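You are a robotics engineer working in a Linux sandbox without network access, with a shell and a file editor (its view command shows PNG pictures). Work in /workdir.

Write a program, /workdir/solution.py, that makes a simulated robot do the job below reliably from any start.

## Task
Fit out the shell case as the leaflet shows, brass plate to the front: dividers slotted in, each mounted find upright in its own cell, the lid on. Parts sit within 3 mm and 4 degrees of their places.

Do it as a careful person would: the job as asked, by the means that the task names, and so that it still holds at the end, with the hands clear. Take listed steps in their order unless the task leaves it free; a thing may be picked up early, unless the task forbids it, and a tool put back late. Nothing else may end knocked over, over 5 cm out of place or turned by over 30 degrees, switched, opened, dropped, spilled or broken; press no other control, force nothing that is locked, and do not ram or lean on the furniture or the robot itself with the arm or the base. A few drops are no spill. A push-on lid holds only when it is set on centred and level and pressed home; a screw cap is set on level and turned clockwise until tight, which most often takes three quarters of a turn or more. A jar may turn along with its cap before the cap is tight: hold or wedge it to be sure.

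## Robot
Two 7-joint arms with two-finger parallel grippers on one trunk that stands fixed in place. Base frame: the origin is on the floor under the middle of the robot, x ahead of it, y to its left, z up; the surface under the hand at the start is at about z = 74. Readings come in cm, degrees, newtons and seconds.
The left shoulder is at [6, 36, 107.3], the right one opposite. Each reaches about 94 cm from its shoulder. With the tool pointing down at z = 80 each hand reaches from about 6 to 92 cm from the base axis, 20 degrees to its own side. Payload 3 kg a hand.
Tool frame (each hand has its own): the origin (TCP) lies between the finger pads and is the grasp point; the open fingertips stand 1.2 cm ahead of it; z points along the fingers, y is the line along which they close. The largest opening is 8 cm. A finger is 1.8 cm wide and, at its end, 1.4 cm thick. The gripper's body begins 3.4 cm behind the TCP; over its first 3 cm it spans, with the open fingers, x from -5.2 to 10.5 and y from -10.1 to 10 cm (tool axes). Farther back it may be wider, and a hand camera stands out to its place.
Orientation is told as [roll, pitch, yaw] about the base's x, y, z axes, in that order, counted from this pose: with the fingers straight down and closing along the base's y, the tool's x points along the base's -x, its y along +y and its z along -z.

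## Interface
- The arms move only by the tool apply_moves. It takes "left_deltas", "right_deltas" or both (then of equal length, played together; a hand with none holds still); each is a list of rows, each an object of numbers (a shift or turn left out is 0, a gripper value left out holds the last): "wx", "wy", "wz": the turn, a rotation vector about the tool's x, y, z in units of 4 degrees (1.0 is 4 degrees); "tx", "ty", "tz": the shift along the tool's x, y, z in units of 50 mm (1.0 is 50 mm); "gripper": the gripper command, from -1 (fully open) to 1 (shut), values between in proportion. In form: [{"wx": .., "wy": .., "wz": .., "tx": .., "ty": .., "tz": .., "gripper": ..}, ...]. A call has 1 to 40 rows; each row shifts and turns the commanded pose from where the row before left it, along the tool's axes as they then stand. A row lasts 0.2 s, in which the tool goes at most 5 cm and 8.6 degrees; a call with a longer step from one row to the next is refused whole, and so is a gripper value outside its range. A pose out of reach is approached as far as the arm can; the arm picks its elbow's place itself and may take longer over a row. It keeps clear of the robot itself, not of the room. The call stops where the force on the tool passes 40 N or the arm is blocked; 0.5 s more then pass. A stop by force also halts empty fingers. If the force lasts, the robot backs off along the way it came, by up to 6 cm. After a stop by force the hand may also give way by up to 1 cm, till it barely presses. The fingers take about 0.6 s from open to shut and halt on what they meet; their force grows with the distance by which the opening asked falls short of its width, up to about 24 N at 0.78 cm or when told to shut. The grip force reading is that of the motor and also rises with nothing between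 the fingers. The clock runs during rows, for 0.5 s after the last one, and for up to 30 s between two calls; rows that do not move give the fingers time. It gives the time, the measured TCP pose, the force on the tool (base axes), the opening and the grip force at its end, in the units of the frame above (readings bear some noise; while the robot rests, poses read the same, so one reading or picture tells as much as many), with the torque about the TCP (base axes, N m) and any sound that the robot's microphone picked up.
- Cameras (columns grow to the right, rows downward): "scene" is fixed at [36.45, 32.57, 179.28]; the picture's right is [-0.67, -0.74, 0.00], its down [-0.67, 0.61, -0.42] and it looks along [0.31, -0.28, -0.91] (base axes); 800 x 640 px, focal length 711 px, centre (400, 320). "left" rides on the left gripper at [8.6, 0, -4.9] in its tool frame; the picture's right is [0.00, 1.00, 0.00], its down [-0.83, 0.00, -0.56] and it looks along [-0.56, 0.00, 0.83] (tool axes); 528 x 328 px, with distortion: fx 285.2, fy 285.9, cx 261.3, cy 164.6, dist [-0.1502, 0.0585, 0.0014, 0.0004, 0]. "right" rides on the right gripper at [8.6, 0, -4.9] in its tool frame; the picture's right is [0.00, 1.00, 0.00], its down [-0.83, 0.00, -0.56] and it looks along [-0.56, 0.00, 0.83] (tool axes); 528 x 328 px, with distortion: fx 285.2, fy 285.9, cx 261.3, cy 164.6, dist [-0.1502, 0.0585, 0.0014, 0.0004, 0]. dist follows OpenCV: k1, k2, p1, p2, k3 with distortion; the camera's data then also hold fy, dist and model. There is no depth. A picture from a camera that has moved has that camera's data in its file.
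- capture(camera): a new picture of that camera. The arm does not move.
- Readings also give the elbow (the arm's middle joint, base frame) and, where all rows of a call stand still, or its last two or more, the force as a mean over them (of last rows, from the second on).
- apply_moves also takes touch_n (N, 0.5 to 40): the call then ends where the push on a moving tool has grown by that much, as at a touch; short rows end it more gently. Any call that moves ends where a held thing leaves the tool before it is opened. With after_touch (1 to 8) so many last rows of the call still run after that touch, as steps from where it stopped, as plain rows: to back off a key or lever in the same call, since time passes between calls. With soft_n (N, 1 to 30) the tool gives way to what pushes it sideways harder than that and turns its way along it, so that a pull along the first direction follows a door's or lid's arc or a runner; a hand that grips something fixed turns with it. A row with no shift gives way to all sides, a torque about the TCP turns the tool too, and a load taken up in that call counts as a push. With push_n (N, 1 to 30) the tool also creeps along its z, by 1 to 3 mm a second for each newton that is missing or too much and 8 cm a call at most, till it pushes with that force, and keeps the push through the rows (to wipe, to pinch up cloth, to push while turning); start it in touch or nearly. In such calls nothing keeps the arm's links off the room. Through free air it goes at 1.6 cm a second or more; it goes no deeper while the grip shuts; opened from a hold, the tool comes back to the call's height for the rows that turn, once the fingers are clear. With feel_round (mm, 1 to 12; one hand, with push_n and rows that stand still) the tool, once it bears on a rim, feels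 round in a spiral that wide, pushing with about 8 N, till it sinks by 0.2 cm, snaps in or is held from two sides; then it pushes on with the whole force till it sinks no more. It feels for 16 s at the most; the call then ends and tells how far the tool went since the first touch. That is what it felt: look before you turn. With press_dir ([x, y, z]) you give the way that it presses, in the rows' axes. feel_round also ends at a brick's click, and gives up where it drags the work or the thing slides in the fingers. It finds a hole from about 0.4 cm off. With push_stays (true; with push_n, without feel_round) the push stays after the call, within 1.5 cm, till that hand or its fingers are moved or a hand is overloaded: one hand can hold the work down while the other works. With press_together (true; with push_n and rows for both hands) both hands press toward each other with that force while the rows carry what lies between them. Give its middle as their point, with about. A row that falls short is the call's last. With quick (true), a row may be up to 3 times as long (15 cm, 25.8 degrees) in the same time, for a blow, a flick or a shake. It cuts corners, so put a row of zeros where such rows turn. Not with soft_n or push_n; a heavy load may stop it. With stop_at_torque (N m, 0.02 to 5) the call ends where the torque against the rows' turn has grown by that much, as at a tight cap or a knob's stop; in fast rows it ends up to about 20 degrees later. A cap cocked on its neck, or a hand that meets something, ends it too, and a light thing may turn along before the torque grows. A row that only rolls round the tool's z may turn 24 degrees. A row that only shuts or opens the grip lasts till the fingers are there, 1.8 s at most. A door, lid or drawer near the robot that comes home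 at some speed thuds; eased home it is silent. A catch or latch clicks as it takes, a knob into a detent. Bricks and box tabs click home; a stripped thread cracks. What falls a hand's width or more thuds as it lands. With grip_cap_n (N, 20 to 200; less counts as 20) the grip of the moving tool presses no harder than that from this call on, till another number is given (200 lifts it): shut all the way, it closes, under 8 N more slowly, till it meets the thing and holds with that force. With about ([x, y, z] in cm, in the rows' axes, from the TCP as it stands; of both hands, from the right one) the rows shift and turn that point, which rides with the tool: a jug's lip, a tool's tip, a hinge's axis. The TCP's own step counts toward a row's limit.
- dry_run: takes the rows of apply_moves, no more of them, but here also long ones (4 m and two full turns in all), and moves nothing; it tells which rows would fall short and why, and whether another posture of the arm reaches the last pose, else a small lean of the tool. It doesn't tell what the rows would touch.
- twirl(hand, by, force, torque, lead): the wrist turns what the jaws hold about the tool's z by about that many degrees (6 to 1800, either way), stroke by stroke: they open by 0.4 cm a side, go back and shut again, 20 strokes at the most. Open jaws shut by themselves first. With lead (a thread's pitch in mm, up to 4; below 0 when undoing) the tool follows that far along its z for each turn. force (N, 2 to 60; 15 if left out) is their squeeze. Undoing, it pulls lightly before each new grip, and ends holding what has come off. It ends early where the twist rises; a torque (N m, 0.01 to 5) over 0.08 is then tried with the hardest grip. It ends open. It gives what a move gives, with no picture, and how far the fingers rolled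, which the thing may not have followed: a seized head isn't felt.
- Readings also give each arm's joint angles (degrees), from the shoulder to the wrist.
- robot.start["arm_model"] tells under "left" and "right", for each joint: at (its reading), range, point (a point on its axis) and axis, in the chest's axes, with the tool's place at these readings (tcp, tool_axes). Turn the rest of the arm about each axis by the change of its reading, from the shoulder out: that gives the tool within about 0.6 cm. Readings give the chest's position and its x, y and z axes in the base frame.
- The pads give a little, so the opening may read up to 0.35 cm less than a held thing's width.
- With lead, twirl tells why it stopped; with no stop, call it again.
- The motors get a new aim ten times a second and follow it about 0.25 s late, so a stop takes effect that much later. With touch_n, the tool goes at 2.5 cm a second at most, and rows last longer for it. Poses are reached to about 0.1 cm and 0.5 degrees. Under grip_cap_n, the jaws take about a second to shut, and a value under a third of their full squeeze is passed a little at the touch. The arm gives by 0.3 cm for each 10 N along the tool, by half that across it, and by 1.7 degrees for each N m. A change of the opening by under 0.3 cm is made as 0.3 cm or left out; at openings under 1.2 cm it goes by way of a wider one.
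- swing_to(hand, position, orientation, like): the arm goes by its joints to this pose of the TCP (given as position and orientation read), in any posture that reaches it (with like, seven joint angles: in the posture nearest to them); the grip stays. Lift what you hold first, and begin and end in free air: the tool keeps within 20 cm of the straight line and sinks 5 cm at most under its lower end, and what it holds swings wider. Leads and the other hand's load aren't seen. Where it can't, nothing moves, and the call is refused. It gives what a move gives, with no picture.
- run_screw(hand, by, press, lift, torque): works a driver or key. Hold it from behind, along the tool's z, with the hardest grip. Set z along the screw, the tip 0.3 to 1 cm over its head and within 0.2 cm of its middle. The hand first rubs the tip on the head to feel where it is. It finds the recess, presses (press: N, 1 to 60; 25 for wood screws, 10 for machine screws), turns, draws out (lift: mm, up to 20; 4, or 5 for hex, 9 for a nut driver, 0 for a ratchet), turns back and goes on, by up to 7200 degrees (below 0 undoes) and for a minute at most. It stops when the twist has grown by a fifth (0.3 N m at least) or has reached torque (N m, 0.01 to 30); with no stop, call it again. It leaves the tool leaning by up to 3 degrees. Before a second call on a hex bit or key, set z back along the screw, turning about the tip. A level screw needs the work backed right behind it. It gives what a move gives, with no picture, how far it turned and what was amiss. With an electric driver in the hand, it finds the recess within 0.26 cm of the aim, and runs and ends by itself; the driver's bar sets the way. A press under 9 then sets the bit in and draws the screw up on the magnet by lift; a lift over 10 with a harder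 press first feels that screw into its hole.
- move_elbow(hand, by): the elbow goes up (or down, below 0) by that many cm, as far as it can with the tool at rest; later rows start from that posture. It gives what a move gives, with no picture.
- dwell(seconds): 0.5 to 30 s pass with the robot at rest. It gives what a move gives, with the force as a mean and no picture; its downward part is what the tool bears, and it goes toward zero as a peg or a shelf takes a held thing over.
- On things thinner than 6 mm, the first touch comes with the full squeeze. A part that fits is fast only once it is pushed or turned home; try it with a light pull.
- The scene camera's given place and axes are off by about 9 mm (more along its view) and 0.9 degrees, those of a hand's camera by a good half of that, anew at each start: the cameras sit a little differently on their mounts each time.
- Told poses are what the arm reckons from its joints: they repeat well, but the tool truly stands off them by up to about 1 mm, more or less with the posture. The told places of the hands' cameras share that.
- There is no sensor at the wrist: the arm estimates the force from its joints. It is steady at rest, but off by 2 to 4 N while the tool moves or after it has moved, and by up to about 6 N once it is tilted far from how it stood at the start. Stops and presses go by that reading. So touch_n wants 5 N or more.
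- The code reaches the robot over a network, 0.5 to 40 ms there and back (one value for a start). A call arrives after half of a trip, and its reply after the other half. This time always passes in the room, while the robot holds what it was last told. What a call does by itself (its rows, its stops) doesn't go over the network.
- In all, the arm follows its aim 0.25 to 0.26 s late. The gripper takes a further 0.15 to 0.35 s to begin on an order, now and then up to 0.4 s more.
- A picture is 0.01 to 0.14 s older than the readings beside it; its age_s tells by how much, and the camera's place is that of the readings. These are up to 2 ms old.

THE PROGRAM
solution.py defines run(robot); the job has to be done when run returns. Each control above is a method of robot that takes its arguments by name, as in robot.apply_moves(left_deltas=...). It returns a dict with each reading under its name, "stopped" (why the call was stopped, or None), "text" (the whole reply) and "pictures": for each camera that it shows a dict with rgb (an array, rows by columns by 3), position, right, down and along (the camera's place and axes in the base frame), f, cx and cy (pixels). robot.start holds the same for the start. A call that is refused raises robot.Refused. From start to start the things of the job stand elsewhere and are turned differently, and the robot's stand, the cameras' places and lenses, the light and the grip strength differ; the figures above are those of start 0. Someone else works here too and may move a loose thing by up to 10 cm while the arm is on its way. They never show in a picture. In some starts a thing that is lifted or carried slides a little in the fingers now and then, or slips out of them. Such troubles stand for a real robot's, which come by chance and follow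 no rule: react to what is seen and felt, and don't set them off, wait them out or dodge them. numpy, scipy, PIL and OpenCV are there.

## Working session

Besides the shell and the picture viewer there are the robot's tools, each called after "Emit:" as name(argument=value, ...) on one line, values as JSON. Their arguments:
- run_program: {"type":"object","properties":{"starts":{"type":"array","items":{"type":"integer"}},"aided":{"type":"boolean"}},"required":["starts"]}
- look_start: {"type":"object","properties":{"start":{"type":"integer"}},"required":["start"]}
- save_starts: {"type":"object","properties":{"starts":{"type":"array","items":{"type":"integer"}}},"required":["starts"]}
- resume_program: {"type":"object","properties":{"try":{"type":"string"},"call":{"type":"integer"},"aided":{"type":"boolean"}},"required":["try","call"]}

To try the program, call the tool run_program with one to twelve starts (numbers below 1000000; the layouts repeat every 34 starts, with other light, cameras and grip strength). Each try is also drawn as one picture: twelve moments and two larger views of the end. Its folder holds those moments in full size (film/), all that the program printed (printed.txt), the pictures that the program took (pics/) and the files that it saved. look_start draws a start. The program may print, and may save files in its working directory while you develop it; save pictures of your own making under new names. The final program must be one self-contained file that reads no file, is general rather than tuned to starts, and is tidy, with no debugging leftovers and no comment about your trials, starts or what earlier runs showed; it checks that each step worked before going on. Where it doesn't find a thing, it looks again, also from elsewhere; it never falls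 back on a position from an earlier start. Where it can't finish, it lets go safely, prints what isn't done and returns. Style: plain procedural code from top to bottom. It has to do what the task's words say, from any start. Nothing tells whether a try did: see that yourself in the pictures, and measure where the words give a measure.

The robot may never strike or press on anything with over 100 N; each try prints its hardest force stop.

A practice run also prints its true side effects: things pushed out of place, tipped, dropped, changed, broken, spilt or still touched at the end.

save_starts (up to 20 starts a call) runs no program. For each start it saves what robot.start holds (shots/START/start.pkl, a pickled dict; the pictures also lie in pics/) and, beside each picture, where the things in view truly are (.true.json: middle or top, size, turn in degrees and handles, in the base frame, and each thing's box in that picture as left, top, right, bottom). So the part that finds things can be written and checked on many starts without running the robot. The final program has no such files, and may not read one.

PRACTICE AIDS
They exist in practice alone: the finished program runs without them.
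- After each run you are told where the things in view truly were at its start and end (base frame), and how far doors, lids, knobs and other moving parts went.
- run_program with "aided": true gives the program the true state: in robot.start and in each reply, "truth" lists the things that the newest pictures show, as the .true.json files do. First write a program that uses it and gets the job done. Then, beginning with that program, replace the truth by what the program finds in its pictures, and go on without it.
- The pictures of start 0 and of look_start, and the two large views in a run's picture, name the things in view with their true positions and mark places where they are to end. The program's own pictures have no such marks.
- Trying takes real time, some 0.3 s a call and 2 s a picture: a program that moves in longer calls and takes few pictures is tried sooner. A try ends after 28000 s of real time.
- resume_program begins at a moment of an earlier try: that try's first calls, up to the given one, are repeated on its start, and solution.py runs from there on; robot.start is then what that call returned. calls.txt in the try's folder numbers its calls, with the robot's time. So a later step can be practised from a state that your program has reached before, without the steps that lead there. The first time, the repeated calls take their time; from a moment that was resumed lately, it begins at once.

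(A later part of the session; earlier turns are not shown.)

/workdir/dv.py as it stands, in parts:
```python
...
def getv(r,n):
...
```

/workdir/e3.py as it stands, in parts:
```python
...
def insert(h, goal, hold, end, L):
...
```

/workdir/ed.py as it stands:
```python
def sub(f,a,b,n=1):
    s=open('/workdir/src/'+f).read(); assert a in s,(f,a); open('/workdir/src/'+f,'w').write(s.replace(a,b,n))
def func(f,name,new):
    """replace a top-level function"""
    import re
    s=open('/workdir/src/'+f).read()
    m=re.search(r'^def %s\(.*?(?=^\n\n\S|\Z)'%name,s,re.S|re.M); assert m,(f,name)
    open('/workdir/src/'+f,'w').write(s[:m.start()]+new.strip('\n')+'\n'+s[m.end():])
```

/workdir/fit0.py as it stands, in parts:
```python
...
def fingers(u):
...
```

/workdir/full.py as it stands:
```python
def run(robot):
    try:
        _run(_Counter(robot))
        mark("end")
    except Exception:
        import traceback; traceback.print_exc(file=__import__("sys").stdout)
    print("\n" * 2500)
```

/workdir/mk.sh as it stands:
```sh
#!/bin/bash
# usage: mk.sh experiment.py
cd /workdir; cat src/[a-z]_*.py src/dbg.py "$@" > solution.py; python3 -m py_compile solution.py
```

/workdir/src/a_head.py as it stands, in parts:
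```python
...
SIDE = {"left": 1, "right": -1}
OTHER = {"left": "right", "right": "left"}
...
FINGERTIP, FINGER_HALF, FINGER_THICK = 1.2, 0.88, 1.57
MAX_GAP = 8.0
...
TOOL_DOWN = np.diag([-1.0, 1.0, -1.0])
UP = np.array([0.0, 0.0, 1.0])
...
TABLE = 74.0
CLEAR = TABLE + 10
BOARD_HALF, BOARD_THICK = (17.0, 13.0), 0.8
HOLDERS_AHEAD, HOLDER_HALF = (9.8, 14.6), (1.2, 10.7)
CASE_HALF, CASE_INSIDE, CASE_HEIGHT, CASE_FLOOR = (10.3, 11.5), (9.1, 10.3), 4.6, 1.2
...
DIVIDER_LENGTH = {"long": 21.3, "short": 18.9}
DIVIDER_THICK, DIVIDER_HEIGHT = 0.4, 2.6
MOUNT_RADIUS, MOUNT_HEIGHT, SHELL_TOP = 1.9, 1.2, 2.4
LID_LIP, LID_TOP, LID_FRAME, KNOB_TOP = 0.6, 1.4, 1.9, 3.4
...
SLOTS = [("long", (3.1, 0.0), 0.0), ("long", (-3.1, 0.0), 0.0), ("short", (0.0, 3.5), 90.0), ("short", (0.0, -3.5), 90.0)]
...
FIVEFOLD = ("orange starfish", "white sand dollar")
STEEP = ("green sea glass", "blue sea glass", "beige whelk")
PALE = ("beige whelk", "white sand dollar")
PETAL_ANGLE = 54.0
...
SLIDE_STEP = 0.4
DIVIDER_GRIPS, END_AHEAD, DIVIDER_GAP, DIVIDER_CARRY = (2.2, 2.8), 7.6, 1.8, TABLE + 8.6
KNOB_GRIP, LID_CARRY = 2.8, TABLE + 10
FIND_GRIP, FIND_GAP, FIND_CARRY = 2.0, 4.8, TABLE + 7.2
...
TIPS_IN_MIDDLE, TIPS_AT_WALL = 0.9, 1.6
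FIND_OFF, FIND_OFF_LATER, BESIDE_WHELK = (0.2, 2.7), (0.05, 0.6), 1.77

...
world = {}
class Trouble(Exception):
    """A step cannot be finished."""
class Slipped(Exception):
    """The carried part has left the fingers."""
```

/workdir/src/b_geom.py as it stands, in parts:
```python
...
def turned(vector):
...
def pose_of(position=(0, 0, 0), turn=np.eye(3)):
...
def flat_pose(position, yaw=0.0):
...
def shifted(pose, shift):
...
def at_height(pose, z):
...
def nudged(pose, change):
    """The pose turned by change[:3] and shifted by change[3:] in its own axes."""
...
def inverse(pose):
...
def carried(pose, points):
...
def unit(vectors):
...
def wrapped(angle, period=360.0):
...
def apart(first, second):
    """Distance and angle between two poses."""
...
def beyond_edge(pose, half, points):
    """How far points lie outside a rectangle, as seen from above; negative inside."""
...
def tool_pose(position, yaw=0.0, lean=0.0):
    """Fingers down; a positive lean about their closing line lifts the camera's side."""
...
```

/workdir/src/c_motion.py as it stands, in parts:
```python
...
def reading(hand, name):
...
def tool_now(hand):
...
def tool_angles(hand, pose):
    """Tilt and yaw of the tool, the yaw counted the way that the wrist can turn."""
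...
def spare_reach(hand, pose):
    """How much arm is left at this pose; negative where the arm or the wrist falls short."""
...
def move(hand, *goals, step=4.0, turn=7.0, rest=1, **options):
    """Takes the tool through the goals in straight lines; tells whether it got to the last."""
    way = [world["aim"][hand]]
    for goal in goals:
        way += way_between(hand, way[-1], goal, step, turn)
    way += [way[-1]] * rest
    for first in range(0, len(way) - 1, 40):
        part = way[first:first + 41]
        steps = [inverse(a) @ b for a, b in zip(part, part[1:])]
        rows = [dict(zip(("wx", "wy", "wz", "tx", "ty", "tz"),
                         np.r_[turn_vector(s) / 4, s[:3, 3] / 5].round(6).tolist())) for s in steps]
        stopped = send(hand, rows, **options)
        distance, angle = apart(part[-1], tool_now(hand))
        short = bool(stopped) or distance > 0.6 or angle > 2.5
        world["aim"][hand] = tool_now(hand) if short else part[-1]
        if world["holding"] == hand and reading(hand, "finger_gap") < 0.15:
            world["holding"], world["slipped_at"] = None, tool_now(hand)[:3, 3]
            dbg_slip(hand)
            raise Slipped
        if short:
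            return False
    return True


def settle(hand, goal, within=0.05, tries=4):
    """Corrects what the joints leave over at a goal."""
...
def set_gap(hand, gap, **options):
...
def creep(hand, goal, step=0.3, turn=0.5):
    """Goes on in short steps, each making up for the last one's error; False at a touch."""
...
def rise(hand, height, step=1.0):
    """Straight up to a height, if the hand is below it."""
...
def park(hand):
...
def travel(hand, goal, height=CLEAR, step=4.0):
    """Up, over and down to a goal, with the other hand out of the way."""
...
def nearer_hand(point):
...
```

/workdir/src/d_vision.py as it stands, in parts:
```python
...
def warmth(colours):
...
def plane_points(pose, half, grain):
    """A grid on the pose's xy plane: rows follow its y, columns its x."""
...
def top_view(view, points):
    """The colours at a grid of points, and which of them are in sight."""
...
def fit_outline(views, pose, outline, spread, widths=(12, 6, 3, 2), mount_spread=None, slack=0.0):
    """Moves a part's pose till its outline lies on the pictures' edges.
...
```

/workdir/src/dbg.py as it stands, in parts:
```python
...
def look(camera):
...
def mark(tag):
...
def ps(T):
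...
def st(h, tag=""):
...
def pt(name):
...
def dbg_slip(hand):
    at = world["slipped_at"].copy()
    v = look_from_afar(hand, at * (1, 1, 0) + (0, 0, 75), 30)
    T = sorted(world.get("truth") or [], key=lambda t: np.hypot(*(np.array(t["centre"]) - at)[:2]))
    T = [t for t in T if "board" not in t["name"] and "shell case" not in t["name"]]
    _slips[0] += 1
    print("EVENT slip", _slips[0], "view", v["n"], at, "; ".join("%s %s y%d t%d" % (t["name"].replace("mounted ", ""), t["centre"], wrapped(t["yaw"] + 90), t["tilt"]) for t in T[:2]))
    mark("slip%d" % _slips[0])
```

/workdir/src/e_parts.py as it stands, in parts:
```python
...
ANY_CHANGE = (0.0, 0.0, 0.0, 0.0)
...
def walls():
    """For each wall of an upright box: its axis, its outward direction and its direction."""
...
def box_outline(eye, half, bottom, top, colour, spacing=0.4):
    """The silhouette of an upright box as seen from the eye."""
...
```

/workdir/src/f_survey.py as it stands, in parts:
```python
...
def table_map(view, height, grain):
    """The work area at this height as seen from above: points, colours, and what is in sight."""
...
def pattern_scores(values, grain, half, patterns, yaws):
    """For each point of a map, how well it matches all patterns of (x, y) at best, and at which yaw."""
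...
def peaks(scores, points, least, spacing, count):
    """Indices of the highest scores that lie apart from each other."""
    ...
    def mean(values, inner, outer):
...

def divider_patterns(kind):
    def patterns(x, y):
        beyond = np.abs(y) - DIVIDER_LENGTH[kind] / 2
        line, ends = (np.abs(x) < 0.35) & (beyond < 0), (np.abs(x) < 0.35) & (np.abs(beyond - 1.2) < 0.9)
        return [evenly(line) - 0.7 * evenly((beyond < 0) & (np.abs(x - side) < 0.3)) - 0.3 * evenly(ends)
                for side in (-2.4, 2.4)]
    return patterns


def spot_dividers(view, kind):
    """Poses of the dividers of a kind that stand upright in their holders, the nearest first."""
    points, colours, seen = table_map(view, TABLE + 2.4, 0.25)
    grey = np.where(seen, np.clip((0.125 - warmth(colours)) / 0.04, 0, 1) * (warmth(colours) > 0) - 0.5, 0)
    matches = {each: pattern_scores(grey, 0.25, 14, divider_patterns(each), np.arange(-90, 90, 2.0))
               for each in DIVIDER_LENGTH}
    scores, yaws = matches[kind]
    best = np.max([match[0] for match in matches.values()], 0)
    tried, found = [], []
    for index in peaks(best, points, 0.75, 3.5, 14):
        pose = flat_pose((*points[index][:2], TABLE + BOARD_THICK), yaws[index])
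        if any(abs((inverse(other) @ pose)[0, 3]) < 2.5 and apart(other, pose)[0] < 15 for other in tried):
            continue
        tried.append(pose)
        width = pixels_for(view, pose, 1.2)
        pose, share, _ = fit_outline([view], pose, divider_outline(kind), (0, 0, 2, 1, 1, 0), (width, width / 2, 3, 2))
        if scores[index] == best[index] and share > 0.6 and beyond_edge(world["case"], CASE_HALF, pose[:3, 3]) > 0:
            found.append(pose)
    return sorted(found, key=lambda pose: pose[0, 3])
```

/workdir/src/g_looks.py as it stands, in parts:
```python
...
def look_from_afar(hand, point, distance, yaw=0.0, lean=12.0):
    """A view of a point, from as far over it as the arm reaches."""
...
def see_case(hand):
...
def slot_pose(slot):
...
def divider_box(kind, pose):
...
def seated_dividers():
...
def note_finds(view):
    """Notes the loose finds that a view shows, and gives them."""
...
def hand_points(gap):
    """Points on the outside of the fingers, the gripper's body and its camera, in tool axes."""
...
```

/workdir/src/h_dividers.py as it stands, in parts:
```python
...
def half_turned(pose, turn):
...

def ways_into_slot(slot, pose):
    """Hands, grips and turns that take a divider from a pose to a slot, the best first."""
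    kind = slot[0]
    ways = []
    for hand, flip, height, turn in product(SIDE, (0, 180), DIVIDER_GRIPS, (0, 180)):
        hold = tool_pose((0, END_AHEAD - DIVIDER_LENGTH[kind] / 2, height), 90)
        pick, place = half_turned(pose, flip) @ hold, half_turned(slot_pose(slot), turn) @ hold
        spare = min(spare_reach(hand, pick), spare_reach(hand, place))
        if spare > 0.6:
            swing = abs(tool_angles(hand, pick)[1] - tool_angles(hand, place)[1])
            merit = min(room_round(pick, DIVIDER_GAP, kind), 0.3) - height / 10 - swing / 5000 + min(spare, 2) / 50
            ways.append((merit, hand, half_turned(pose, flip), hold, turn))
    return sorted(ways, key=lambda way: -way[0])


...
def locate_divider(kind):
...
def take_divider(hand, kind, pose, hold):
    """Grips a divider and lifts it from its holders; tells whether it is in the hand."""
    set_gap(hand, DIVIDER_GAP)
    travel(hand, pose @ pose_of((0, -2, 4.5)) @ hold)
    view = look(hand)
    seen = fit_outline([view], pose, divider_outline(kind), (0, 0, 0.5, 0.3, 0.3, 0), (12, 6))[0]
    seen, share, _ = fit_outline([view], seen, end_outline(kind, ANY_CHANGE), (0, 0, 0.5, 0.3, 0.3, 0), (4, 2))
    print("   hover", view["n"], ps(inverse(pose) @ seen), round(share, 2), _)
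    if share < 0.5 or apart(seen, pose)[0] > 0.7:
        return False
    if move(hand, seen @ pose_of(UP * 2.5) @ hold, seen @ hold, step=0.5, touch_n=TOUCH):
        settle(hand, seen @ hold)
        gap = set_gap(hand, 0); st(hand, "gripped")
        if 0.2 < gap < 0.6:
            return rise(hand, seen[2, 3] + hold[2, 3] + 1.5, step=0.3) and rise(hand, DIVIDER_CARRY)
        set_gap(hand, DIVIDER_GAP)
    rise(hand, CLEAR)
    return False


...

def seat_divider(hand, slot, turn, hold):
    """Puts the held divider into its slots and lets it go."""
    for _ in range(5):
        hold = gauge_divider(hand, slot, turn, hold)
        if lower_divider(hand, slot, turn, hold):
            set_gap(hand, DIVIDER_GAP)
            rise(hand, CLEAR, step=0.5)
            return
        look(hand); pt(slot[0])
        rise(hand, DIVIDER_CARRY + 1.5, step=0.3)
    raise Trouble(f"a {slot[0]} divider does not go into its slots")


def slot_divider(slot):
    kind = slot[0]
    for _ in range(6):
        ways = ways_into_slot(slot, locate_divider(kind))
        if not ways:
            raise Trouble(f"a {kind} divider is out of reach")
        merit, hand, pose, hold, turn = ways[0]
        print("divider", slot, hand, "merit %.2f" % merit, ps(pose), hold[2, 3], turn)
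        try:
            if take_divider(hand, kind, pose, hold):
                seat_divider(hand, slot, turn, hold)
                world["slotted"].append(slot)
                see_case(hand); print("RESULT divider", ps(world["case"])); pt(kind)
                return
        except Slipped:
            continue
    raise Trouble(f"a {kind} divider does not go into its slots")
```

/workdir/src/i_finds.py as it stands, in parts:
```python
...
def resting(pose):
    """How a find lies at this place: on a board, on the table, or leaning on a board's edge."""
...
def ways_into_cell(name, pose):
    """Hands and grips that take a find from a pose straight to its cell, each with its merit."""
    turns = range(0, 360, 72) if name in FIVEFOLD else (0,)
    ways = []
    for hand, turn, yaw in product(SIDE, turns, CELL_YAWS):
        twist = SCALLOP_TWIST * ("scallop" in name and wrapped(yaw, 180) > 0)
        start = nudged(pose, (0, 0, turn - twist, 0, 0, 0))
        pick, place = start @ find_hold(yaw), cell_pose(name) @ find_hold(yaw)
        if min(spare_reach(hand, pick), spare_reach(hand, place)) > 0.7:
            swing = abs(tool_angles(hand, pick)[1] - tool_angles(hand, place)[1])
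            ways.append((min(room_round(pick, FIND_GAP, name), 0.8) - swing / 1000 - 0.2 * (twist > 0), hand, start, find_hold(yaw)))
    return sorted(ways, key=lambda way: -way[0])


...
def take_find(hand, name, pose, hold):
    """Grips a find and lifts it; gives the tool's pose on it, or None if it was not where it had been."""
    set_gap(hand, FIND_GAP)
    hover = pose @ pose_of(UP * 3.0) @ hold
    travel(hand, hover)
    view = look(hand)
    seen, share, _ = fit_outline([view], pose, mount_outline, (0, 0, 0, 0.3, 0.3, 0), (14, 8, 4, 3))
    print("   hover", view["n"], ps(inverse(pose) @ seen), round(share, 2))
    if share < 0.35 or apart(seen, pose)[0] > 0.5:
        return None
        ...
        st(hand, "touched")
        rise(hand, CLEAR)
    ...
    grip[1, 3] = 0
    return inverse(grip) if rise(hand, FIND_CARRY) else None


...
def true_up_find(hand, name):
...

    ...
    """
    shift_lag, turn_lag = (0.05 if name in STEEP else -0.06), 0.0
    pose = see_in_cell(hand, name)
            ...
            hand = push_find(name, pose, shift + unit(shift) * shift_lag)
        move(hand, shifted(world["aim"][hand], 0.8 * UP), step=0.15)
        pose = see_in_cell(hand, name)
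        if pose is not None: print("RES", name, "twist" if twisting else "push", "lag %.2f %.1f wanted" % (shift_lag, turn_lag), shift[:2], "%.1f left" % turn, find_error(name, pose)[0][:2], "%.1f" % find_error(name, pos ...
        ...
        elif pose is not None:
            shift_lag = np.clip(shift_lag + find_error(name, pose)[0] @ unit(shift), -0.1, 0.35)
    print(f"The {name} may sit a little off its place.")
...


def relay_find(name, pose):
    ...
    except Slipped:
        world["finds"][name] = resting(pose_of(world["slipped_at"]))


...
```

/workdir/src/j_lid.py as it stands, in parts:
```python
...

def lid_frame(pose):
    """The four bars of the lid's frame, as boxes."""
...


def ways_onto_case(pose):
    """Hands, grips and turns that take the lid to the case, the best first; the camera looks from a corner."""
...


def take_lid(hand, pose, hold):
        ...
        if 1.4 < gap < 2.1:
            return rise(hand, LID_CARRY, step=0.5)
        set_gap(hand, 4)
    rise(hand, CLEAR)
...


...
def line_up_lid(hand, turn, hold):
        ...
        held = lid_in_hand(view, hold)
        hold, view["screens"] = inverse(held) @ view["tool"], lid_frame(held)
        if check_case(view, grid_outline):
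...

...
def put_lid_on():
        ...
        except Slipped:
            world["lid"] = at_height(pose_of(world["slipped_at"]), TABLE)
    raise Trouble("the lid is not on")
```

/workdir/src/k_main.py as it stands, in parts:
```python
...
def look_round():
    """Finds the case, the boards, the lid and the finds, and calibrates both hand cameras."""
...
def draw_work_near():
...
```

View /workdir/v/a.png

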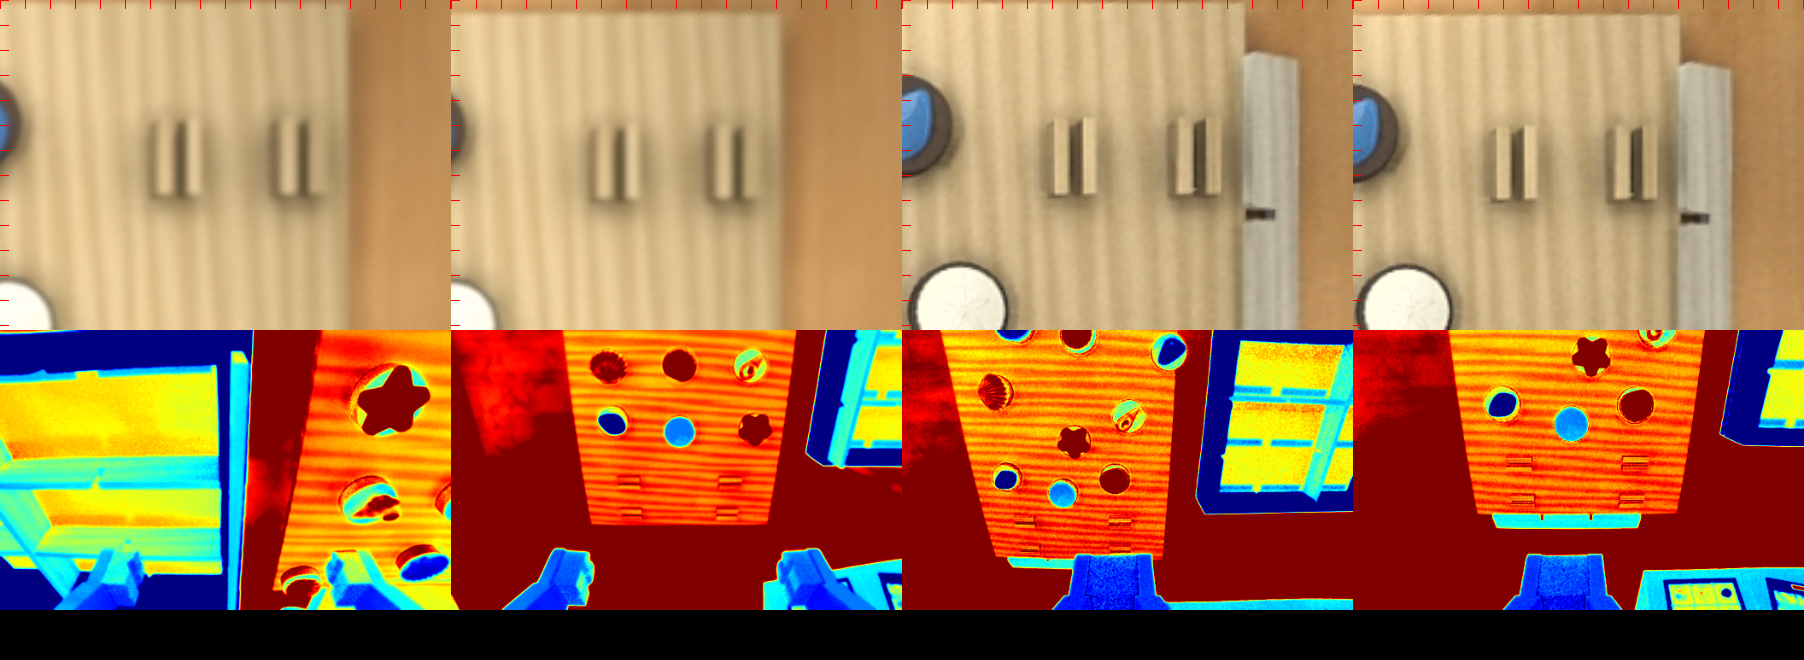

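```bash
cd /workdir && cp -r src src_bak_042 && cat > /tmp/e.py <<'EOF'
import sys; sys.path.insert(0,'/workdir')
from ed import *
# --- small fixes
sub('c_motion.py','distance > 0.6 or angle > 2.5','distance > 1.0 or angle > 3')
sub('c_motion.py','''            world["holding"], world["slipped_at"] = None, tool_now(hand)[:3, 3]
''','''            world["holding"] = None
''')
sub('dbg.py','at = world["slipped_at"].copy()\n    v = look_from_afar(hand, at * (1, 1, 0) + (0, 0, 75), 30)','at = tool_now(hand)[:3, 3]\n    world["robot"].dwell(seconds=1); v = look("scene")')
sub('i_finds.py','''    return inverse(grip) if rise(hand, FIND_CARRY) else None''','''    rise(hand, FIND_CARRY)
    return inverse(grip)''')
s=open('/workdir/src/i_finds.py').read().replace('resting(pose_of(world["slipped_at"]))','resting(pose_of(tool_now(hand)[:3, 3]))'); open('/workdir/src/i_finds.py','w').write(s)
sub('j_lid.py','at_height(pose_of(world["slipped_at"]), TABLE)','at_height(tool_now(hand) @ inverse(hold), TABLE)')
sub('j_lid.py','''            return rise(hand, LID_CARRY, step=0.5)''','''            rise(hand, LID_CARRY, step=0.5)
            return True''')
sub('h_dividers.py','''            return rise(hand, seen[2, 3] + hold[2, 3] + 1.5, step=0.3) and rise(hand, DIVIDER_CARRY)''','''            rise(hand, seen[2, 3] + hold[2, 3] + 1.5, step=0.3)
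            rise(hand, DIVIDER_CARRY)
            return True''')
sub('i_finds.py','(0.05 if name in STEEP else -0.06), 0.0','-0.08, 0.0')
sub('i_finds.py','-0.1, 0.35)','-0.12, 0.35)')
sub('a_head.py','(0.2, 2.7), (0.05, 0.6)','(0.18, 2.6), (0.06, 0.6)')
sub('a_head.py','''STEEP = ("green sea glass", "blue sea glass", "beige whelk")\n''','')
sub('i_finds.py','''        move(hand, shifted(world["aim"][hand], 0.8 * UP), step=0.15)
        pose = see_in_cell''','''        print("   preload", (world["aim"][hand] - tool_now(hand))[:3, 3], reading(hand, "wrist_force"))
        move(hand, shifted(world["aim"][hand], 0.8 * UP), step=0.15)
        pose = see_in_cell''')

# --- obstacles
sub('a_head.py','HOLDERS_AHEAD, HOLDER_HALF = (9.8, 14.6), (1.2, 10.7)','HOLDERS_AHEAD, HOLDERS_ASIDE, HOLDER_HALF = (9.8, 14.6), 6.5, (0.9, 1.55, 0.7)')
sub('a_head.py','DIVIDER_THICK, DIVIDER_HEIGHT = 0.4, 2.6','DIVIDER_THICK, DIVIDER_HEIGHT = 0.4, 2.6\nNOTCHES = {"long": (3.5, 2.0), "short": (3.1, 0.6)}')
sub('a_head.py','DIVIDER_GRIPS, END_AHEAD, DIVIDER_GAP, DIVIDER_CARRY = (2.2, 2.8), 7.6, 1.8, TABLE + 8.6','DIVIDER_GRIPS, ENDS_AHEAD, DIVIDER_GAP, DIVIDER_CARRY = (2.2, 2.8), (7.6, 4.0), 1.8, TABLE + 8.6\nHANDOVER = (52.0, 0.0, 97.0)')
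func('g_looks.py','room_round','''
def frame_boxes(pose, width, height):
    """The four bars of a frame of the case's size, as boxes."""
    return [(pose @ pose_of(outward * (CASE_HALF[k] - width / 2) + UP * height / 2),
             np.abs(outward) * width / 2 + along * CASE_HALF[1 - k] + UP * height / 2) for k, outward, along in walls()]


def obstacles(but):
    """Boxes round what stands on the table, but for the finds and the dividers of the kind named."""
    boxes = frame_boxes(world["case"], CASE_HALF[0] - CASE_INSIDE[0], CASE_HEIGHT) + seated_dividers()
    boxes += [(world["case"], (*CASE_HALF, CASE_FLOOR)), (world["lid"], (*CASE_HALF, LID_TOP)), (world["lid"], (0.9, 0.9, KNOB_TOP))]
    for kind, hand in world["stock"].items():
        rows = [world["boards"][hand] @ pose_of((ahead, 0, BOARD_THICK)) for ahead in HOLDERS_AHEAD]
        boxes += [(row @ pose_of((0, side * HOLDERS_ASIDE, HOLDER_HALF[2])), HOLDER_HALF) for row in rows for side in (-1, 1)]
        taken = sum(slot[0] == kind for slot in world["slotted"]) + (but == kind)
        boxes += [divider_box(kind, row) for row in rows[taken:]]
    return boxes


def room_round(tool, gap, but):
    """How far the open hand at this pose stays from the table's things, but for the one it takes."""
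    points = carried(tool, hand_points(gap))
    bodies = [(np.linalg.norm((points - pose[:3, 3])[:, :2], axis=1) - 2.05, TABLE + 3.4)
              for name, pose in world["finds"].items() if name != but]
    bodies += [(beyond_edge(pose, half[:2], points), pose[2, 3] + half[2]) for pose, half in obstacles(but)]
    over_boards = min(np.maximum(beyond_edge(board, BOARD_HALF, points), points[:, 2] - TABLE - BOARD_THICK).min()
                      for board in world["boards"].values())
    if over_boards < 0.1 or points[:, 2].min() < TABLE + 0.1:
        return -1.0
    return min(np.maximum(level, points[:, 2] - top).min() for level, top in bodies)
''')
s=open('/workdir/src/j_lid.py').read()
a=s.index('def lid_frame'); b=s.index('def ways_onto_case')
open('/workdir/src/j_lid.py','w').write((s[:a]+s[b:]).replace('lid_frame(held)','frame_boxes(held, LID_FRAME, LID_TOP)'))

# --- vision
sub('f_survey.py','''    points, colours, seen = table_map(view, TABLE + 2.4, 0.25)
    grey = np.where(seen, np.clip((0.125 - warmth(colours)) / 0.04, 0, 1) * (warmth(colours) > 0) - 0.5, 0)
''','''    points, colours, seen = table_map(view, TABLE + 2.4, 0.25)
    grey = np.where(seen, greyness(colours, 0.125) - 0.5, 0)
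''')
sub('f_survey.py','def divider_patterns(kind):','''def greyness(colours, warmest):
    return np.clip((warmest - warmth(colours)) / 0.04, 0, 1) * (warmth(colours) > 0)


def divider_patterns(kind):''')
open('/workdir/src/f_survey.py','a').write('''

def grey_bars(views, kind, point):
    """Rough poses of the middles of grey bars, as long as a divider, that all views show near a point."""
    ground, heights = plane_points(flat_pose((*point[:2], TABLE)), (21, 21), 0.3), np.arange(0.3, 8, 0.4)
    grey, sights = np.ones((len(heights), *ground.shape[:2])), np.zeros((len(heights), *ground.shape[:2]))
    for view, level in product(views, range(len(heights))):
        colours, seen = top_view(view, ground + UP * heights[level])
        grey[level] = np.minimum(grey[level], np.where(seen, greyness(colours, 0.11), 1))
        sights[level] += seen
    grey *= sights > 1
    for pose, half in seated_dividers() + [(world["case"], (*CASE_INSIDE, CASE_FLOOR - 0.3))]:
        grey[(heights < pose[2, 3] + half[2] + 0.4 - TABLE)[:, None, None] & (beyond_edge(pose, half[:2], ground) < 0.5)] = 0
    scores, yaws = pattern_scores(grey.max(0), 0.3, 13.5, divider_patterns(kind), np.arange(-90, 90, 2.0))
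    bars = []
    for index in peaks(scores, ground, 0.3, 3, 3):
        pose = flat_pose(ground[index], yaws[index])
        across, along, _ = np.moveaxis(carried(inverse(pose), ground), -1, 0)
        level, *cell = np.nonzero((grey > 0.5) & (np.abs(across) < 1.5) & (np.abs(along) < DIVIDER_LENGTH[kind] / 2))
        if len(level) > 50:
            slope, height = np.polyfit(along[tuple(cell)], heights[level], 1)
            bars.append(nudged(pose, (np.degrees(np.arctan(slope)), 0, 0, np.median(across[tuple(cell)]), 0, height)))
    return bars


def notch_contrast(views, kind, pose):
    """How much the places where a divider has its notches differ from its face beside them."""
    aside, height = NOTCHES[kind]
    contrast = 0.0
    for view, side in product(views, (-1, 1)):
        eye = unit(carried(inverse(pose), view["pose"][:3, 3]))
        points = [[(np.sign(eye[0]) * DIVIDER_THICK / 2, side * aside + y, height + z) for y in np.arange(-1.2, 1.21, 0.1)] for z in (-0.3, 0, 0.3)]
        colours, seen = top_view(view, carried(pose, points))
        line = np.log(colours + 4).mean(0)
        contrast += seen.all() * abs(eye[0]) * np.linalg.norm(line - np.median(line, 0), axis=1)[8:-8].max()
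    return contrast


def spot_fallen_divider(views, kind, point):
    """The pose of a divider that stands, lies or leans anywhere near a point, if the views show one."""
    sizes = {0: (DIVIDER_THICK, DIVIDER_HEIGHT), 90: (DIVIDER_HEIGHT, DIVIDER_THICK)}
    fits = []
    for bar, (roll, (width, height)), lean in product(grey_bars(views, kind, point), sizes.items(), (0, -25, 25)):
        def outline(eye):
            return box_outline(eye, (width / 2, DIVIDER_LENGTH[kind] / 2), -height / 2, height / 2, ANY_CHANGE, 0.3)
        middle, share, _ = fit_outline(views, nudged(bar, (0, lean, 0, 0, 0, 0)), outline, (2, 8, 2, 1, 1, 1), (12, 8, 5, 3, 2))
        poses = [nudged(middle, (0, roll + flip, 0, 0, 0, 0)) @ pose_of(-UP * DIVIDER_HEIGHT / 2) for flip in (0, 180)]
        fits.append((share, max(poses, key=lambda pose: notch_contrast(views, kind, pose) + 2 * pose[2, 2])))
        print("   bar", ps(bar), roll, lean, ps(middle), "%.2f" % share, ["%.2f" % notch_contrast(views, kind, pose) for pose in poses])
    share, pose = max(fits, key=lambda fit: fit[0], default=(0, None))
    return pose if share > 0.45 else None
''')

# --- dividers
func('h_dividers.py','ways_into_slot','''
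def divider_hold(kind, ahead, height):
    """The tool on a divider's faces, its camera toward the -y end, which lies that far ahead."""
    return tool_pose((0, ahead - DIVIDER_LENGTH[kind] / 2, height), 90)


def turn_into_slot(hand, slot, hold):
    """The half turn with which a hand best brings a divider to its slot; None if it gets there with neither."""
    turn = max((0, 180), key=lambda turn: spare_reach(hand, half_turned(slot_pose(slot), turn) @ hold))
    return turn if spare_reach(hand, half_turned(slot_pose(slot), turn) @ hold) > 0.6 else None


def ways_into_slot(slot, pose, aheads=ENDS_AHEAD[:1], gap=DIVIDER_GAP):
    """Hands, grips and turns that take an upright divider from a pose to a slot, the best first."""
    kind = slot[0]
    ways = []
    for hand, flip, ahead, height, turn in product(SIDE, (0, 180), aheads, DIVIDER_GRIPS, (0, 180)):
        hold = divider_hold(kind, ahead, height)
        pick, place = half_turned(pose, flip) @ hold, half_turned(slot_pose(slot), turn) @ hold
        spare = min(spare_reach(hand, pick), spare_reach(hand, place))
        if spare > 0.6:
            swing = abs(tool_angles(hand, pick)[1] - tool_angles(hand, place)[1])
            merit = min(room_round(pick, gap, kind), 0.3) - height / 10 + ahead / 50 - swing / 5000 + min(spare, 2) / 50
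            ways.append((merit, hand, half_turned(pose, flip), hold, turn))
    return sorted(ways, key=lambda way: -way[0])
''')
func('h_dividers.py','slot_divider','''
def locate_fallen_divider(kind, point):
    """The pose of a divider that has slipped from the fingers near a point, if it shows there."""
    hand = nearer_hand(point)
    for offset in ((0, 0, 0), (-6, 5, 0), (6, -5, 0)):
        target = np.array([*point[:2], TABLE + 2]) + offset
        views = [look_from_afar(hand, target, 31, yaw, lean) for yaw, lean in ((-65, 5), (0, 25), (65, 5))]
        for view in views:
            view["screens"] = seated_dividers() + frame_boxes(world["case"], CASE_HALF[0] - CASE_INSIDE[0], CASE_HEIGHT)
        note_finds(views[1])
        pose = spot_fallen_divider(views, kind, target)
        print("FALLEN", views[0]["n"], None if pose is None else ps(pose @ pose_of(UP * 1.3))); pt(kind)
        if pose is not None:
            return pose
    return None


def grip_fallen(hand, tool, gap, width):
    """Comes down along the tool's axis, grips something that wide and lifts it; tells whether it did."""
    set_gap(hand, gap)
    above = tool @ pose_of(-3.5 * UP)
    travel(hand, above, CLEAR + 2)
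    settle(hand, above)
    creep(hand, tool, step=0.35)
    st(hand, "at fallen %.2f" % apart(tool_now(hand), tool)[0])
    if apart(tool_now(hand), tool)[0] < 0.5 and abs(set_gap(hand, 0) - width) < 0.3:
        st(hand, "gripped")
        rise(hand, tool[2, 3] + 3, step=0.4)
        rise(hand, CLEAR + 2)
        return True
    st(hand, "missed")
    set_gap(hand, gap)
    move(hand, above, step=0.5)
    return False


def ways_to_hand_over(slot, pose):
    """For a lying divider: a hand that takes it by its edges, and how the other hand then gets it by its faces."""
    kind = slot[0]
    ways = []
    for giver, flip, from_end, camera in product(SIDE, (0, 180), (1.2, 2.2, 3.5, 4.5, 5.7), (1, -1)):
        lying = half_turned(pose, flip)
        down, ahead = np.array([-np.sign(lying[2, 0]), 0, 0]), np.array([0, camera, 0])
        grip = pose_of((0, DIVIDER_LENGTH[kind] / 2 - from_end, DIVIDER_HEIGHT / 2) + down * (DIVIDER_THICK / 2 - FINGERTIP),
                       np.array([ahead, np.cross(down, ahead), down]).T)
        hold = divider_hold(kind, next(each for each in ENDS_AHEAD if DIVIDER_LENGTH[kind] - from_end - each > 9), DIVIDER_GRIPS[0])
        meeting = min((pose_of(HANDOVER, turned((45 * SIDE[giver], 0, 0)) @ turned(UP * yaw)) for yaw in (90, -90)),
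                      key=lambda each: (each @ grip)[2, 2])
        turn = turn_into_slot(OTHER[giver], slot, hold)
        if turn is not None and spare_reach(giver, lying @ grip) > 0.4:
            merit = min(room_round(shifted(lying @ grip, 0.3 * UP), LYING_GAP, kind), 0.25) + 0.03 * camera - from_end / 200
            ways.append((merit, giver, lying, grip, meeting, hold, turn))
    return sorted(ways, key=lambda way: -way[0])


def hand_over(giver, grip, meeting, hold):
    """The other hand takes the divider over in the air; tells whether it has it."""
    taker = OTHER[giver]
    gives, takes = meeting @ grip, meeting @ hold
    rise(giver, HANDOVER[2] - 4, step=3)
    move(giver, gives, step=3, turn=5, rest=3)
    settle(giver, gives)
    set_gap(taker, 3.0)
    move(taker, takes @ pose_of(-9 * UP), takes @ pose_of(-3 * UP), step=3, rest=3)
    settle(taker, takes @ pose_of(-3 * UP))
    st(giver, "giver %.2f %.2f" % apart(tool_now(giver), gives)); look(taker)
    taken = creep(taker, takes, step=0.5) and 0.2 < set_gap(taker, 0) < 0.6
    st(taker, "taker %.2f %.2f" % apart(tool_now(taker), takes))
    leaver, world["holding"] = (giver, taker) if taken else (taker, giver)
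    set_gap(leaver, 4.5)
    move(leaver, world["aim"][leaver] @ pose_of(-8 * UP), step=1.5)
    park(leaver)
    return taken


def take_fallen_divider(slot, pose, attempt):
    """Picks up a divider however it rests; gives the hand, its turn and its hold, or None if that failed."""
    kind = slot[0]
    roll = wrapped(np.degrees(np.arctan2(pose[2, 0], pose[2, 2])), 360)
    nearest = 0 if abs(roll) < 40 else 90 * np.sign(roll)
    middle = pose_of(UP * DIVIDER_HEIGHT / 2)
    level = pose @ middle @ pose_of((0, 0, 0), turned((0, roll - np.clip(roll, nearest - 14, nearest + 14), 0))) @ inverse(middle)
    gap = DIVIDER_GAP + np.radians(max(abs(roll) - 14, 0)) * DIVIDER_HEIGHT
    ways = ways_to_hand_over(slot, level) if nearest else ways_into_slot(slot, level, ENDS_AHEAD, gap)
    print("   roll %.0f" % roll, "ways", [round(way[0], 2) for way in ways[:8]])
    if not ways:
        raise Trouble(f"a {kind} divider has fallen out of reach")
    way = ways[2 * attempt % len(ways)]
    if not nearest:
        _, hand, level, hold, turn = way
        return (hand, turn, hold) if grip_fallen(hand, level @ hold, gap, DIVIDER_THICK) else None
    _, giver, level, grip, meeting, hold, turn = way
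    if not grip_fallen(giver, level @ grip, LYING_GAP, DIVIDER_HEIGHT):
        return None
    if not any(hand_over(giver, grip, meeting, hold) for _ in range(2)):
        raise Trouble(f"a {kind} divider cannot be handed over")
    return OTHER[giver], turn, hold


def take_stock_divider(slot):
    """Takes a divider from its holders; gives the hand, its turn and its hold, or None if that failed."""
    ways = ways_into_slot(slot, locate_divider(slot[0]))
    if not ways:
        raise Trouble(f"a {slot[0]} divider is out of reach")
    merit, hand, pose, hold, turn = ways[0]
    print("divider", slot, hand, "merit %.2f" % merit, ps(pose), hold[2, 3], turn)
    return (hand, turn, hold) if take_divider(hand, slot[0], pose, hold) else None


def sits_in_slot(slot, pose):
    return min(np.max(np.divide(apart(half_turned(slot_pose(slot), turn), pose), (0.4, 6))) for turn in (0, 180)) < 1


def slot_divider(slot):
    fallen, misses = None, 0
    for _ in range(10):
        if fallen is not None:
            fallen = locate_fallen_divider(slot[0], fallen[:3, 3])
        try:
            if fallen is None or not sits_in_slot(slot, fallen):
                held = take_stock_divider(slot) if fallen is None else take_fallen_divider(slot, fallen, misses)
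                if held is None:
                    misses += 1
                    continue
                seat_divider(slot, *held)
        except Slipped as slip:
            fallen, misses = slip.args[0] @ pose_of((-2, 0, 0)), 0
            continue
        world["slotted"].append(slot)
        see_case(nearer_hand(slot_pose(slot)[:3, 3])); print("RESULT divider", ps(world["case"])); pt(slot[0])
        return
    raise Trouble(f"a {slot[0]} divider does not go into its slots")
''')
sub('h_dividers.py','def seat_divider(hand, slot, turn, hold):','def seat_divider(slot, hand, turn, hold):')
sub('c_motion.py','raise Slipped','raise Slipped(tool_now(hand))')
sub('a_head.py','"""The carried part has left the fingers."""','"""The carried part has left the fingers; tells the tool\'s pose at that moment."""')
sub('a_head.py','HANDOVER = (52.0, 0.0, 97.0)','LYING_GAP, HANDOVER = 3.6, (52.0, 0.0, 97.0)')
EOF
python3 /tmp/e.py
cat >> src/dbg.py <<'EOF'
_inject = dict(rng=None, left=0, at=None, held=0.0, p=0.0, span=(0, 20))
_send2 = send
def send(hand, rows, **options):
    """practice only: lets the held part go at a random moment"""
    J = _inject
    if J["rng"] is None or world["holding"] != hand or "gripper" in rows[0]:
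        if world["holding"] is None: J["at"] = None
        return _send2(hand, rows, **options)
    if J["at"] is None:
        J["at"] = J["rng"].integers(*J["span"]) if J["left"] > 0 and J["rng"].random() < J["p"] else 10 ** 6
    if J["at"] >= len(rows):
        J["at"] -= len(rows)
        return _send2(hand, rows, **options)
    k = J["at"]; J["left"] -= 1; J["at"] = None
    gap = reading(hand, "finger_gap") + 0.45
    rows = [dict(r) for r in rows[:k + 4]]
    rows[k]["gripper"] = float(1 - 2 * gap / MAX_GAP)
    world["reply"] = world["robot"].apply_moves(**{f"{hand}_deltas": rows + [{"tx": 0.0}] * 4})
    world["reply"] = world["robot"].apply_moves(**{f"{hand}_deltas": [{"gripper": 1.0}] * 3})
    print("EVENT injected", hand, ps(tool_now(hand) @ pose_of((0, 0, 0), TOOL_DOWN)), "gap", reading(hand, "finger_gap"))
    if reading(hand, "finger_gap") > 0.15: J["at"] = 10 ** 6
    return "injected"
EOF
cat > e23.py <<'EOF'
def do_job():
    look_round(); mark("looked")
    draw_work_near(); mark("drawn")
    _inject.update(rng=np.random.default_rng(int(abs(world["case"][0, 3]) * 1e4) % 10000), p=1.0, span=(8, 62))
    for slot in SLOTS:
        _inject["left"] = 1
        slot_divider(slot)
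    mark("slotted")
def put_work_back(): pass
EOF
./mk.sh e23.py full.py && python3 - <<'EOF'
import os; os.chdir('/workdir')
from dv import *
# offline smoke test of the finder on old views
for r,ns,pt_ in (('runs/042_start5',(47,48,49),(66,-6,76)),('runs/035_start16',(59,60),(85,-25,76))):
    V=[getv(r,n) for n in ns]
    import time; t=time.time()
    p=spot_fallen_divider(V,'short',np.array(pt_,float)); print(None if p is None else ps(p@pose_of(UP*1.3)),time.time()-t)
    if p is not None:
        print([ (round(w[0],2),w[1]) for w in (ways_to_hand_over(SLOTS[3],p) if abs(p[2,2])<.7 else ways_into_slot(SLOTS[3],p,ENDS_AHEAD))])
EOF
```

```text
   bar [72.72 -2.37 77.71 | y -8.00 t -22.06 3.10] 0 0 [75.07 -1.81 73.97 | y -5.51 t -21.65 -22.83] 0.42 ['0.10', '0.05']
   bar [72.72 -2.37 77.71 | y -8.00 t -22.06 3.10] 0 -25 [73.11 -1.75 77.03 | y -3.67 t -23.16 -23.30] 0.48 ['0.03', '0.04']
   bar [72.72 -2.37 77.71 | y -8.00 t -22.06 3.10] 0 25 [74.73 -2.24 74.58 | y -6.13 t -23.17 -22.97] 0.42 ['0.09', '0.05']
   bar [72.72 -2.37 77.71 | y -8.00 t -22.06 3.10] 90 0 [73.18 -3.58 78.96 | y -12.18 t -9.43 42.05] 0.40 ['0.16', '0.25']
   bar [72.72 -2.37 77.71 | y -8.00 t -22.06 3.10] 90 -25 [73.59 -2.79 77.51 | y -5.36 t -24.83 -19.06] 0.39 ['0.37', '0.30']
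   bar [72.72 -2.37 77.71 | y -8.00 t -22.06 3.10] 90 25 [74.62 -1.73 74.29 | y -20.71 t 3.22 70.30] 0.36 ['0.05', '0.10']
   bar [73.11 0.91 76.34 | y -8.00 t -21.90 3.08] 0 0 [75.30 1.46 73.48 | y 0.22 t -23.71 -35.20] 0.48 ['0.03', '0.08']
   bar [73.11 0.91 76.34 | y -8.00 t -21.90 3.08] 0 -25 [73.92 1.14 75.50 | y -2.28 t -23.54 -42.28] 0.43 ['0.15', '0.07']
   bar [73.11 0.91 76.34 | y -8.00 t -21.90 3.08] 0 25 [73.33 0.22 76.95 | y -2.07 t -24.82 -22.06] 0.39 ['0.04', '0.02']
   bar [73.11 0.91 76.34 | y -8.00 t -21.90 3.08] 90 0 [74.13 1.91 75.23 | y -24.78 t 4.20 70.47] 0.56 ['0.02', '0.04']
   bar [73.11 0.91 76.34 | y -8.00 t -21.90 3.08] 90 -25 [74.43 2.04 75.20 | y -6.11 t -24.46 -6.93] 0.54 ['0.29', '0.11']
   bar [73.11 0.91 76.34 | y -8.00 t -21.90 3.08] 90 25 [73.78 1.12 75.90 | y -22.84 t 3.95 70.72] 0.51 ['0.01', '0.04']
   bar [67.80 -5.40 78.94 | y -90.00 t -0.00 3.01] 0 0 [67.19 -6.36 80.10 | y -90.13 t -0.73 0.49] 0.79 ['0.04', '0.02']
   bar [67.80 -5.40 78.94 | y -90.00 t -0.00 3.01] 0 -25 [67.19 -6.36 80.10 | y -90.14 t -0.79 0.48] 0.79 ['0.04', '0.02']
   bar [67.80 -5.40 78.94 | y -90.00 t -0.00 3.01] 0 25 [67.19 -6.36 80.11 | y -90.13 t -0.67 0.50] 0.79 ['0.04', '0.02']
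   bar [67.80 -5.40 78.94 | y -90.00 t -0.00 3.01] 90 0 [67.18 -5.27 78.73 | y -90.03 t -12.47 0.54] 0.67 ['0.04', '0.03']
   bar [67.80 -5.40 78.94 | y -90.00 t -0.00 3.01] 90 -25 [67.17 -5.28 78.75 | y -90.08 t -12.74 0.48] 0.68 ['0.04', '0.03']
   bar [67.80 -5.40 78.94 | y -90.00 t -0.00 3.01] 90 25 [67.19 -5.26 78.72 | y -90.06 t -12.29 0.50] 0.68 ['0.04', '0.03']
[67.19 -6.36 80.10 | y -90.13 t -0.73 0.49] 1.0948176383972168
[(np.float64(0.27), 'left'), (np.float64(0.27), 'left'), (np.float64(0.27), 'right'), (np.float64(0.27), 'right'), (np.float64(0.24), 'left'), (np.float64(0.24), 'right'), (np.float64(0.24), 'left'), (np.float64(0.24), 'right'), (np.float64(0.21), 'left'), (np.float64(0.21), 'left'), (np.float64(0.21), 'right'), (np.float64(0.21), 'right'), (np.float64(0.2), 'left'), (np.float64(0.2), 'right'), (np.float64(0.2), 'right'), (np.float64(0.19), 'left'), (np.float64(0.18), 'left'), (np.float64(0.18), 'right'), (np.float64(0.18), 'left'), (np.float64(0.18), 'right'), (np.float64(0.16), 'left'), (np.float64(0.16), 'right'), (np.float64(0.16), 'right'), (np.float64(0.15), 'left'), (np.float64(0.14), 'left'), (np.float64(0.14), 'right'), (np.float64(0.14), 'right'), (np.float64(0.13), 'left'), (np.float64(0.1), 'left'), (np.float64(0.1), 'right'), (np.float64(0.1), 'right'), (np.float64(0.09), 'left')]
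   bar [84.93 -24.68 77.57 | y -18.00 t -17.95 5.83] 0 0 [85.58 -24.69 76.73 | y -13.07 t -18.10 6.28] 0.76 ['4.49', '0.38']
   bar [84.93 -24.68 77.57 | y -18.00 t -17.95 5.83] 0 -25 [85.58 -24.68 76.74 | y -13.04 t -18.22 6.04] 0.76 ['4.42', '0.38']
   bar [84.93 -24.68 77.57 | y -18.00 t -17.95 5.83] 0 25 [85.61 -24.70 76.69 | y -13.00 t -17.89 6.47] 0.76 ['4.59', '0.40']
   bar [84.93 -24.68 77.57 | y -18.00 t -17.95 5.83] 90 0 [86.02 -23.75 76.06 | y -16.25 t -13.64 23.03] 0.72 ['0.03', '0.04']
   bar [84.93 -24.68 77.57 | y -18.00 t -17.95 5.83] 90 -25 [85.99 -23.75 76.10 | y -16.36 t -13.85 22.85] 0.74 ['0.03', '0.04']
   bar [84.93 -24.68 77.57 | y -18.00 t -17.95 5.83] 90 25 [86.02 -23.76 76.06 | y -16.13 t -13.44 23.21] 0.73 ['0.03', '0.04']
   bar [85.56 -27.71 76.81 | y 18.00 t 19.38 6.30] 0 0 [85.89 -28.32 76.20 | y 13.88 t 20.17 6.31] 0.62 ['0.06', '0.03']
   bar [85.56 -27.71 76.81 | y 18.00 t 19.38 6.30] 0 -25 [85.74 -28.04 76.44 | y 13.31 t 19.79 5.74] 0.64 ['0.08', '0.05']
   bar [85.56 -27.71 76.81 | y 18.00 t 19.38 6.30] 0 25 [86.20 -27.37 75.74 | y 14.70 t 20.63 7.18] 0.63 ['0.04', '0.05']
   bar [85.56 -27.71 76.81 | y 18.00 t 19.38 6.30] 90 0 [86.50 -27.21 75.28 | y 17.76 t 15.75 23.03] 0.72 ['0.02', '0.05']
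   bar [85.56 -27.71 76.81 | y 18.00 t 19.38 6.30] 90 -25 [86.74 -26.83 74.90 | y 19.01 t 16.85 23.24] 0.64 ['0.02', '0.03']
   bar [85.56 -27.71 76.81 | y 18.00 t 19.38 6.30] 90 25 [85.83 -26.78 76.33 | y 17.30 t 15.38 22.93] 0.79 ['0.03', '0.03']
   bar [94.63 -13.74 77.89 | y -76.00 t -3.94 15.82] 0 0 [93.31 -14.39 77.44 | y -74.53 t -3.63 15.85] 0.36 ['0.03', '0.02']
   bar [94.63 -13.74 77.89 | y -76.00 t -3.94 15.82] 0 -25 [94.16 -13.45 77.40 | y -65.89 t -39.27 -2.74] 0.30 ['0.06', '0.16']
   bar [94.63 -13.74 77.89 | y -76.00 t -3.94 15.82] 0 25 [94.06 -14.22 77.51 | y -75.36 t -2.07 15.13] 0.40 ['0.06', '0.07']
   bar [94.63 -13.74 77.89 | y -76.00 t -3.94 15.82] 90 0 [97.02 -12.42 76.44 | y -73.99 t -12.75 12.80] 0.36 ['0.10', '0.07']
   bar [94.63 -13.74 77.89 | y -76.00 t -3.94 15.82] 90 -25 [96.04 -12.92 77.74 | y -69.56 t -23.05 7.24] 0.34 ['0.09', '0.02']
   bar [94.63 -13.74 77.89 | y -76.00 t -3.94 15.82] 90 25 [95.68 -13.18 77.87 | y -71.06 t 27.01 25.17] 0.41 ['0.08', '0.05']
[85.83 -26.78 76.33 | y -1.53 t 25.76 -68.42] 0.917776346206665
[]
```

```bash
cd /workdir && sed -i 's/look_round(); mark("looked")/look_round(); tidy_finds(); mark("looked")/' e23.py && ./mk.sh e23.py full.py
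```

```text
(no output)
```

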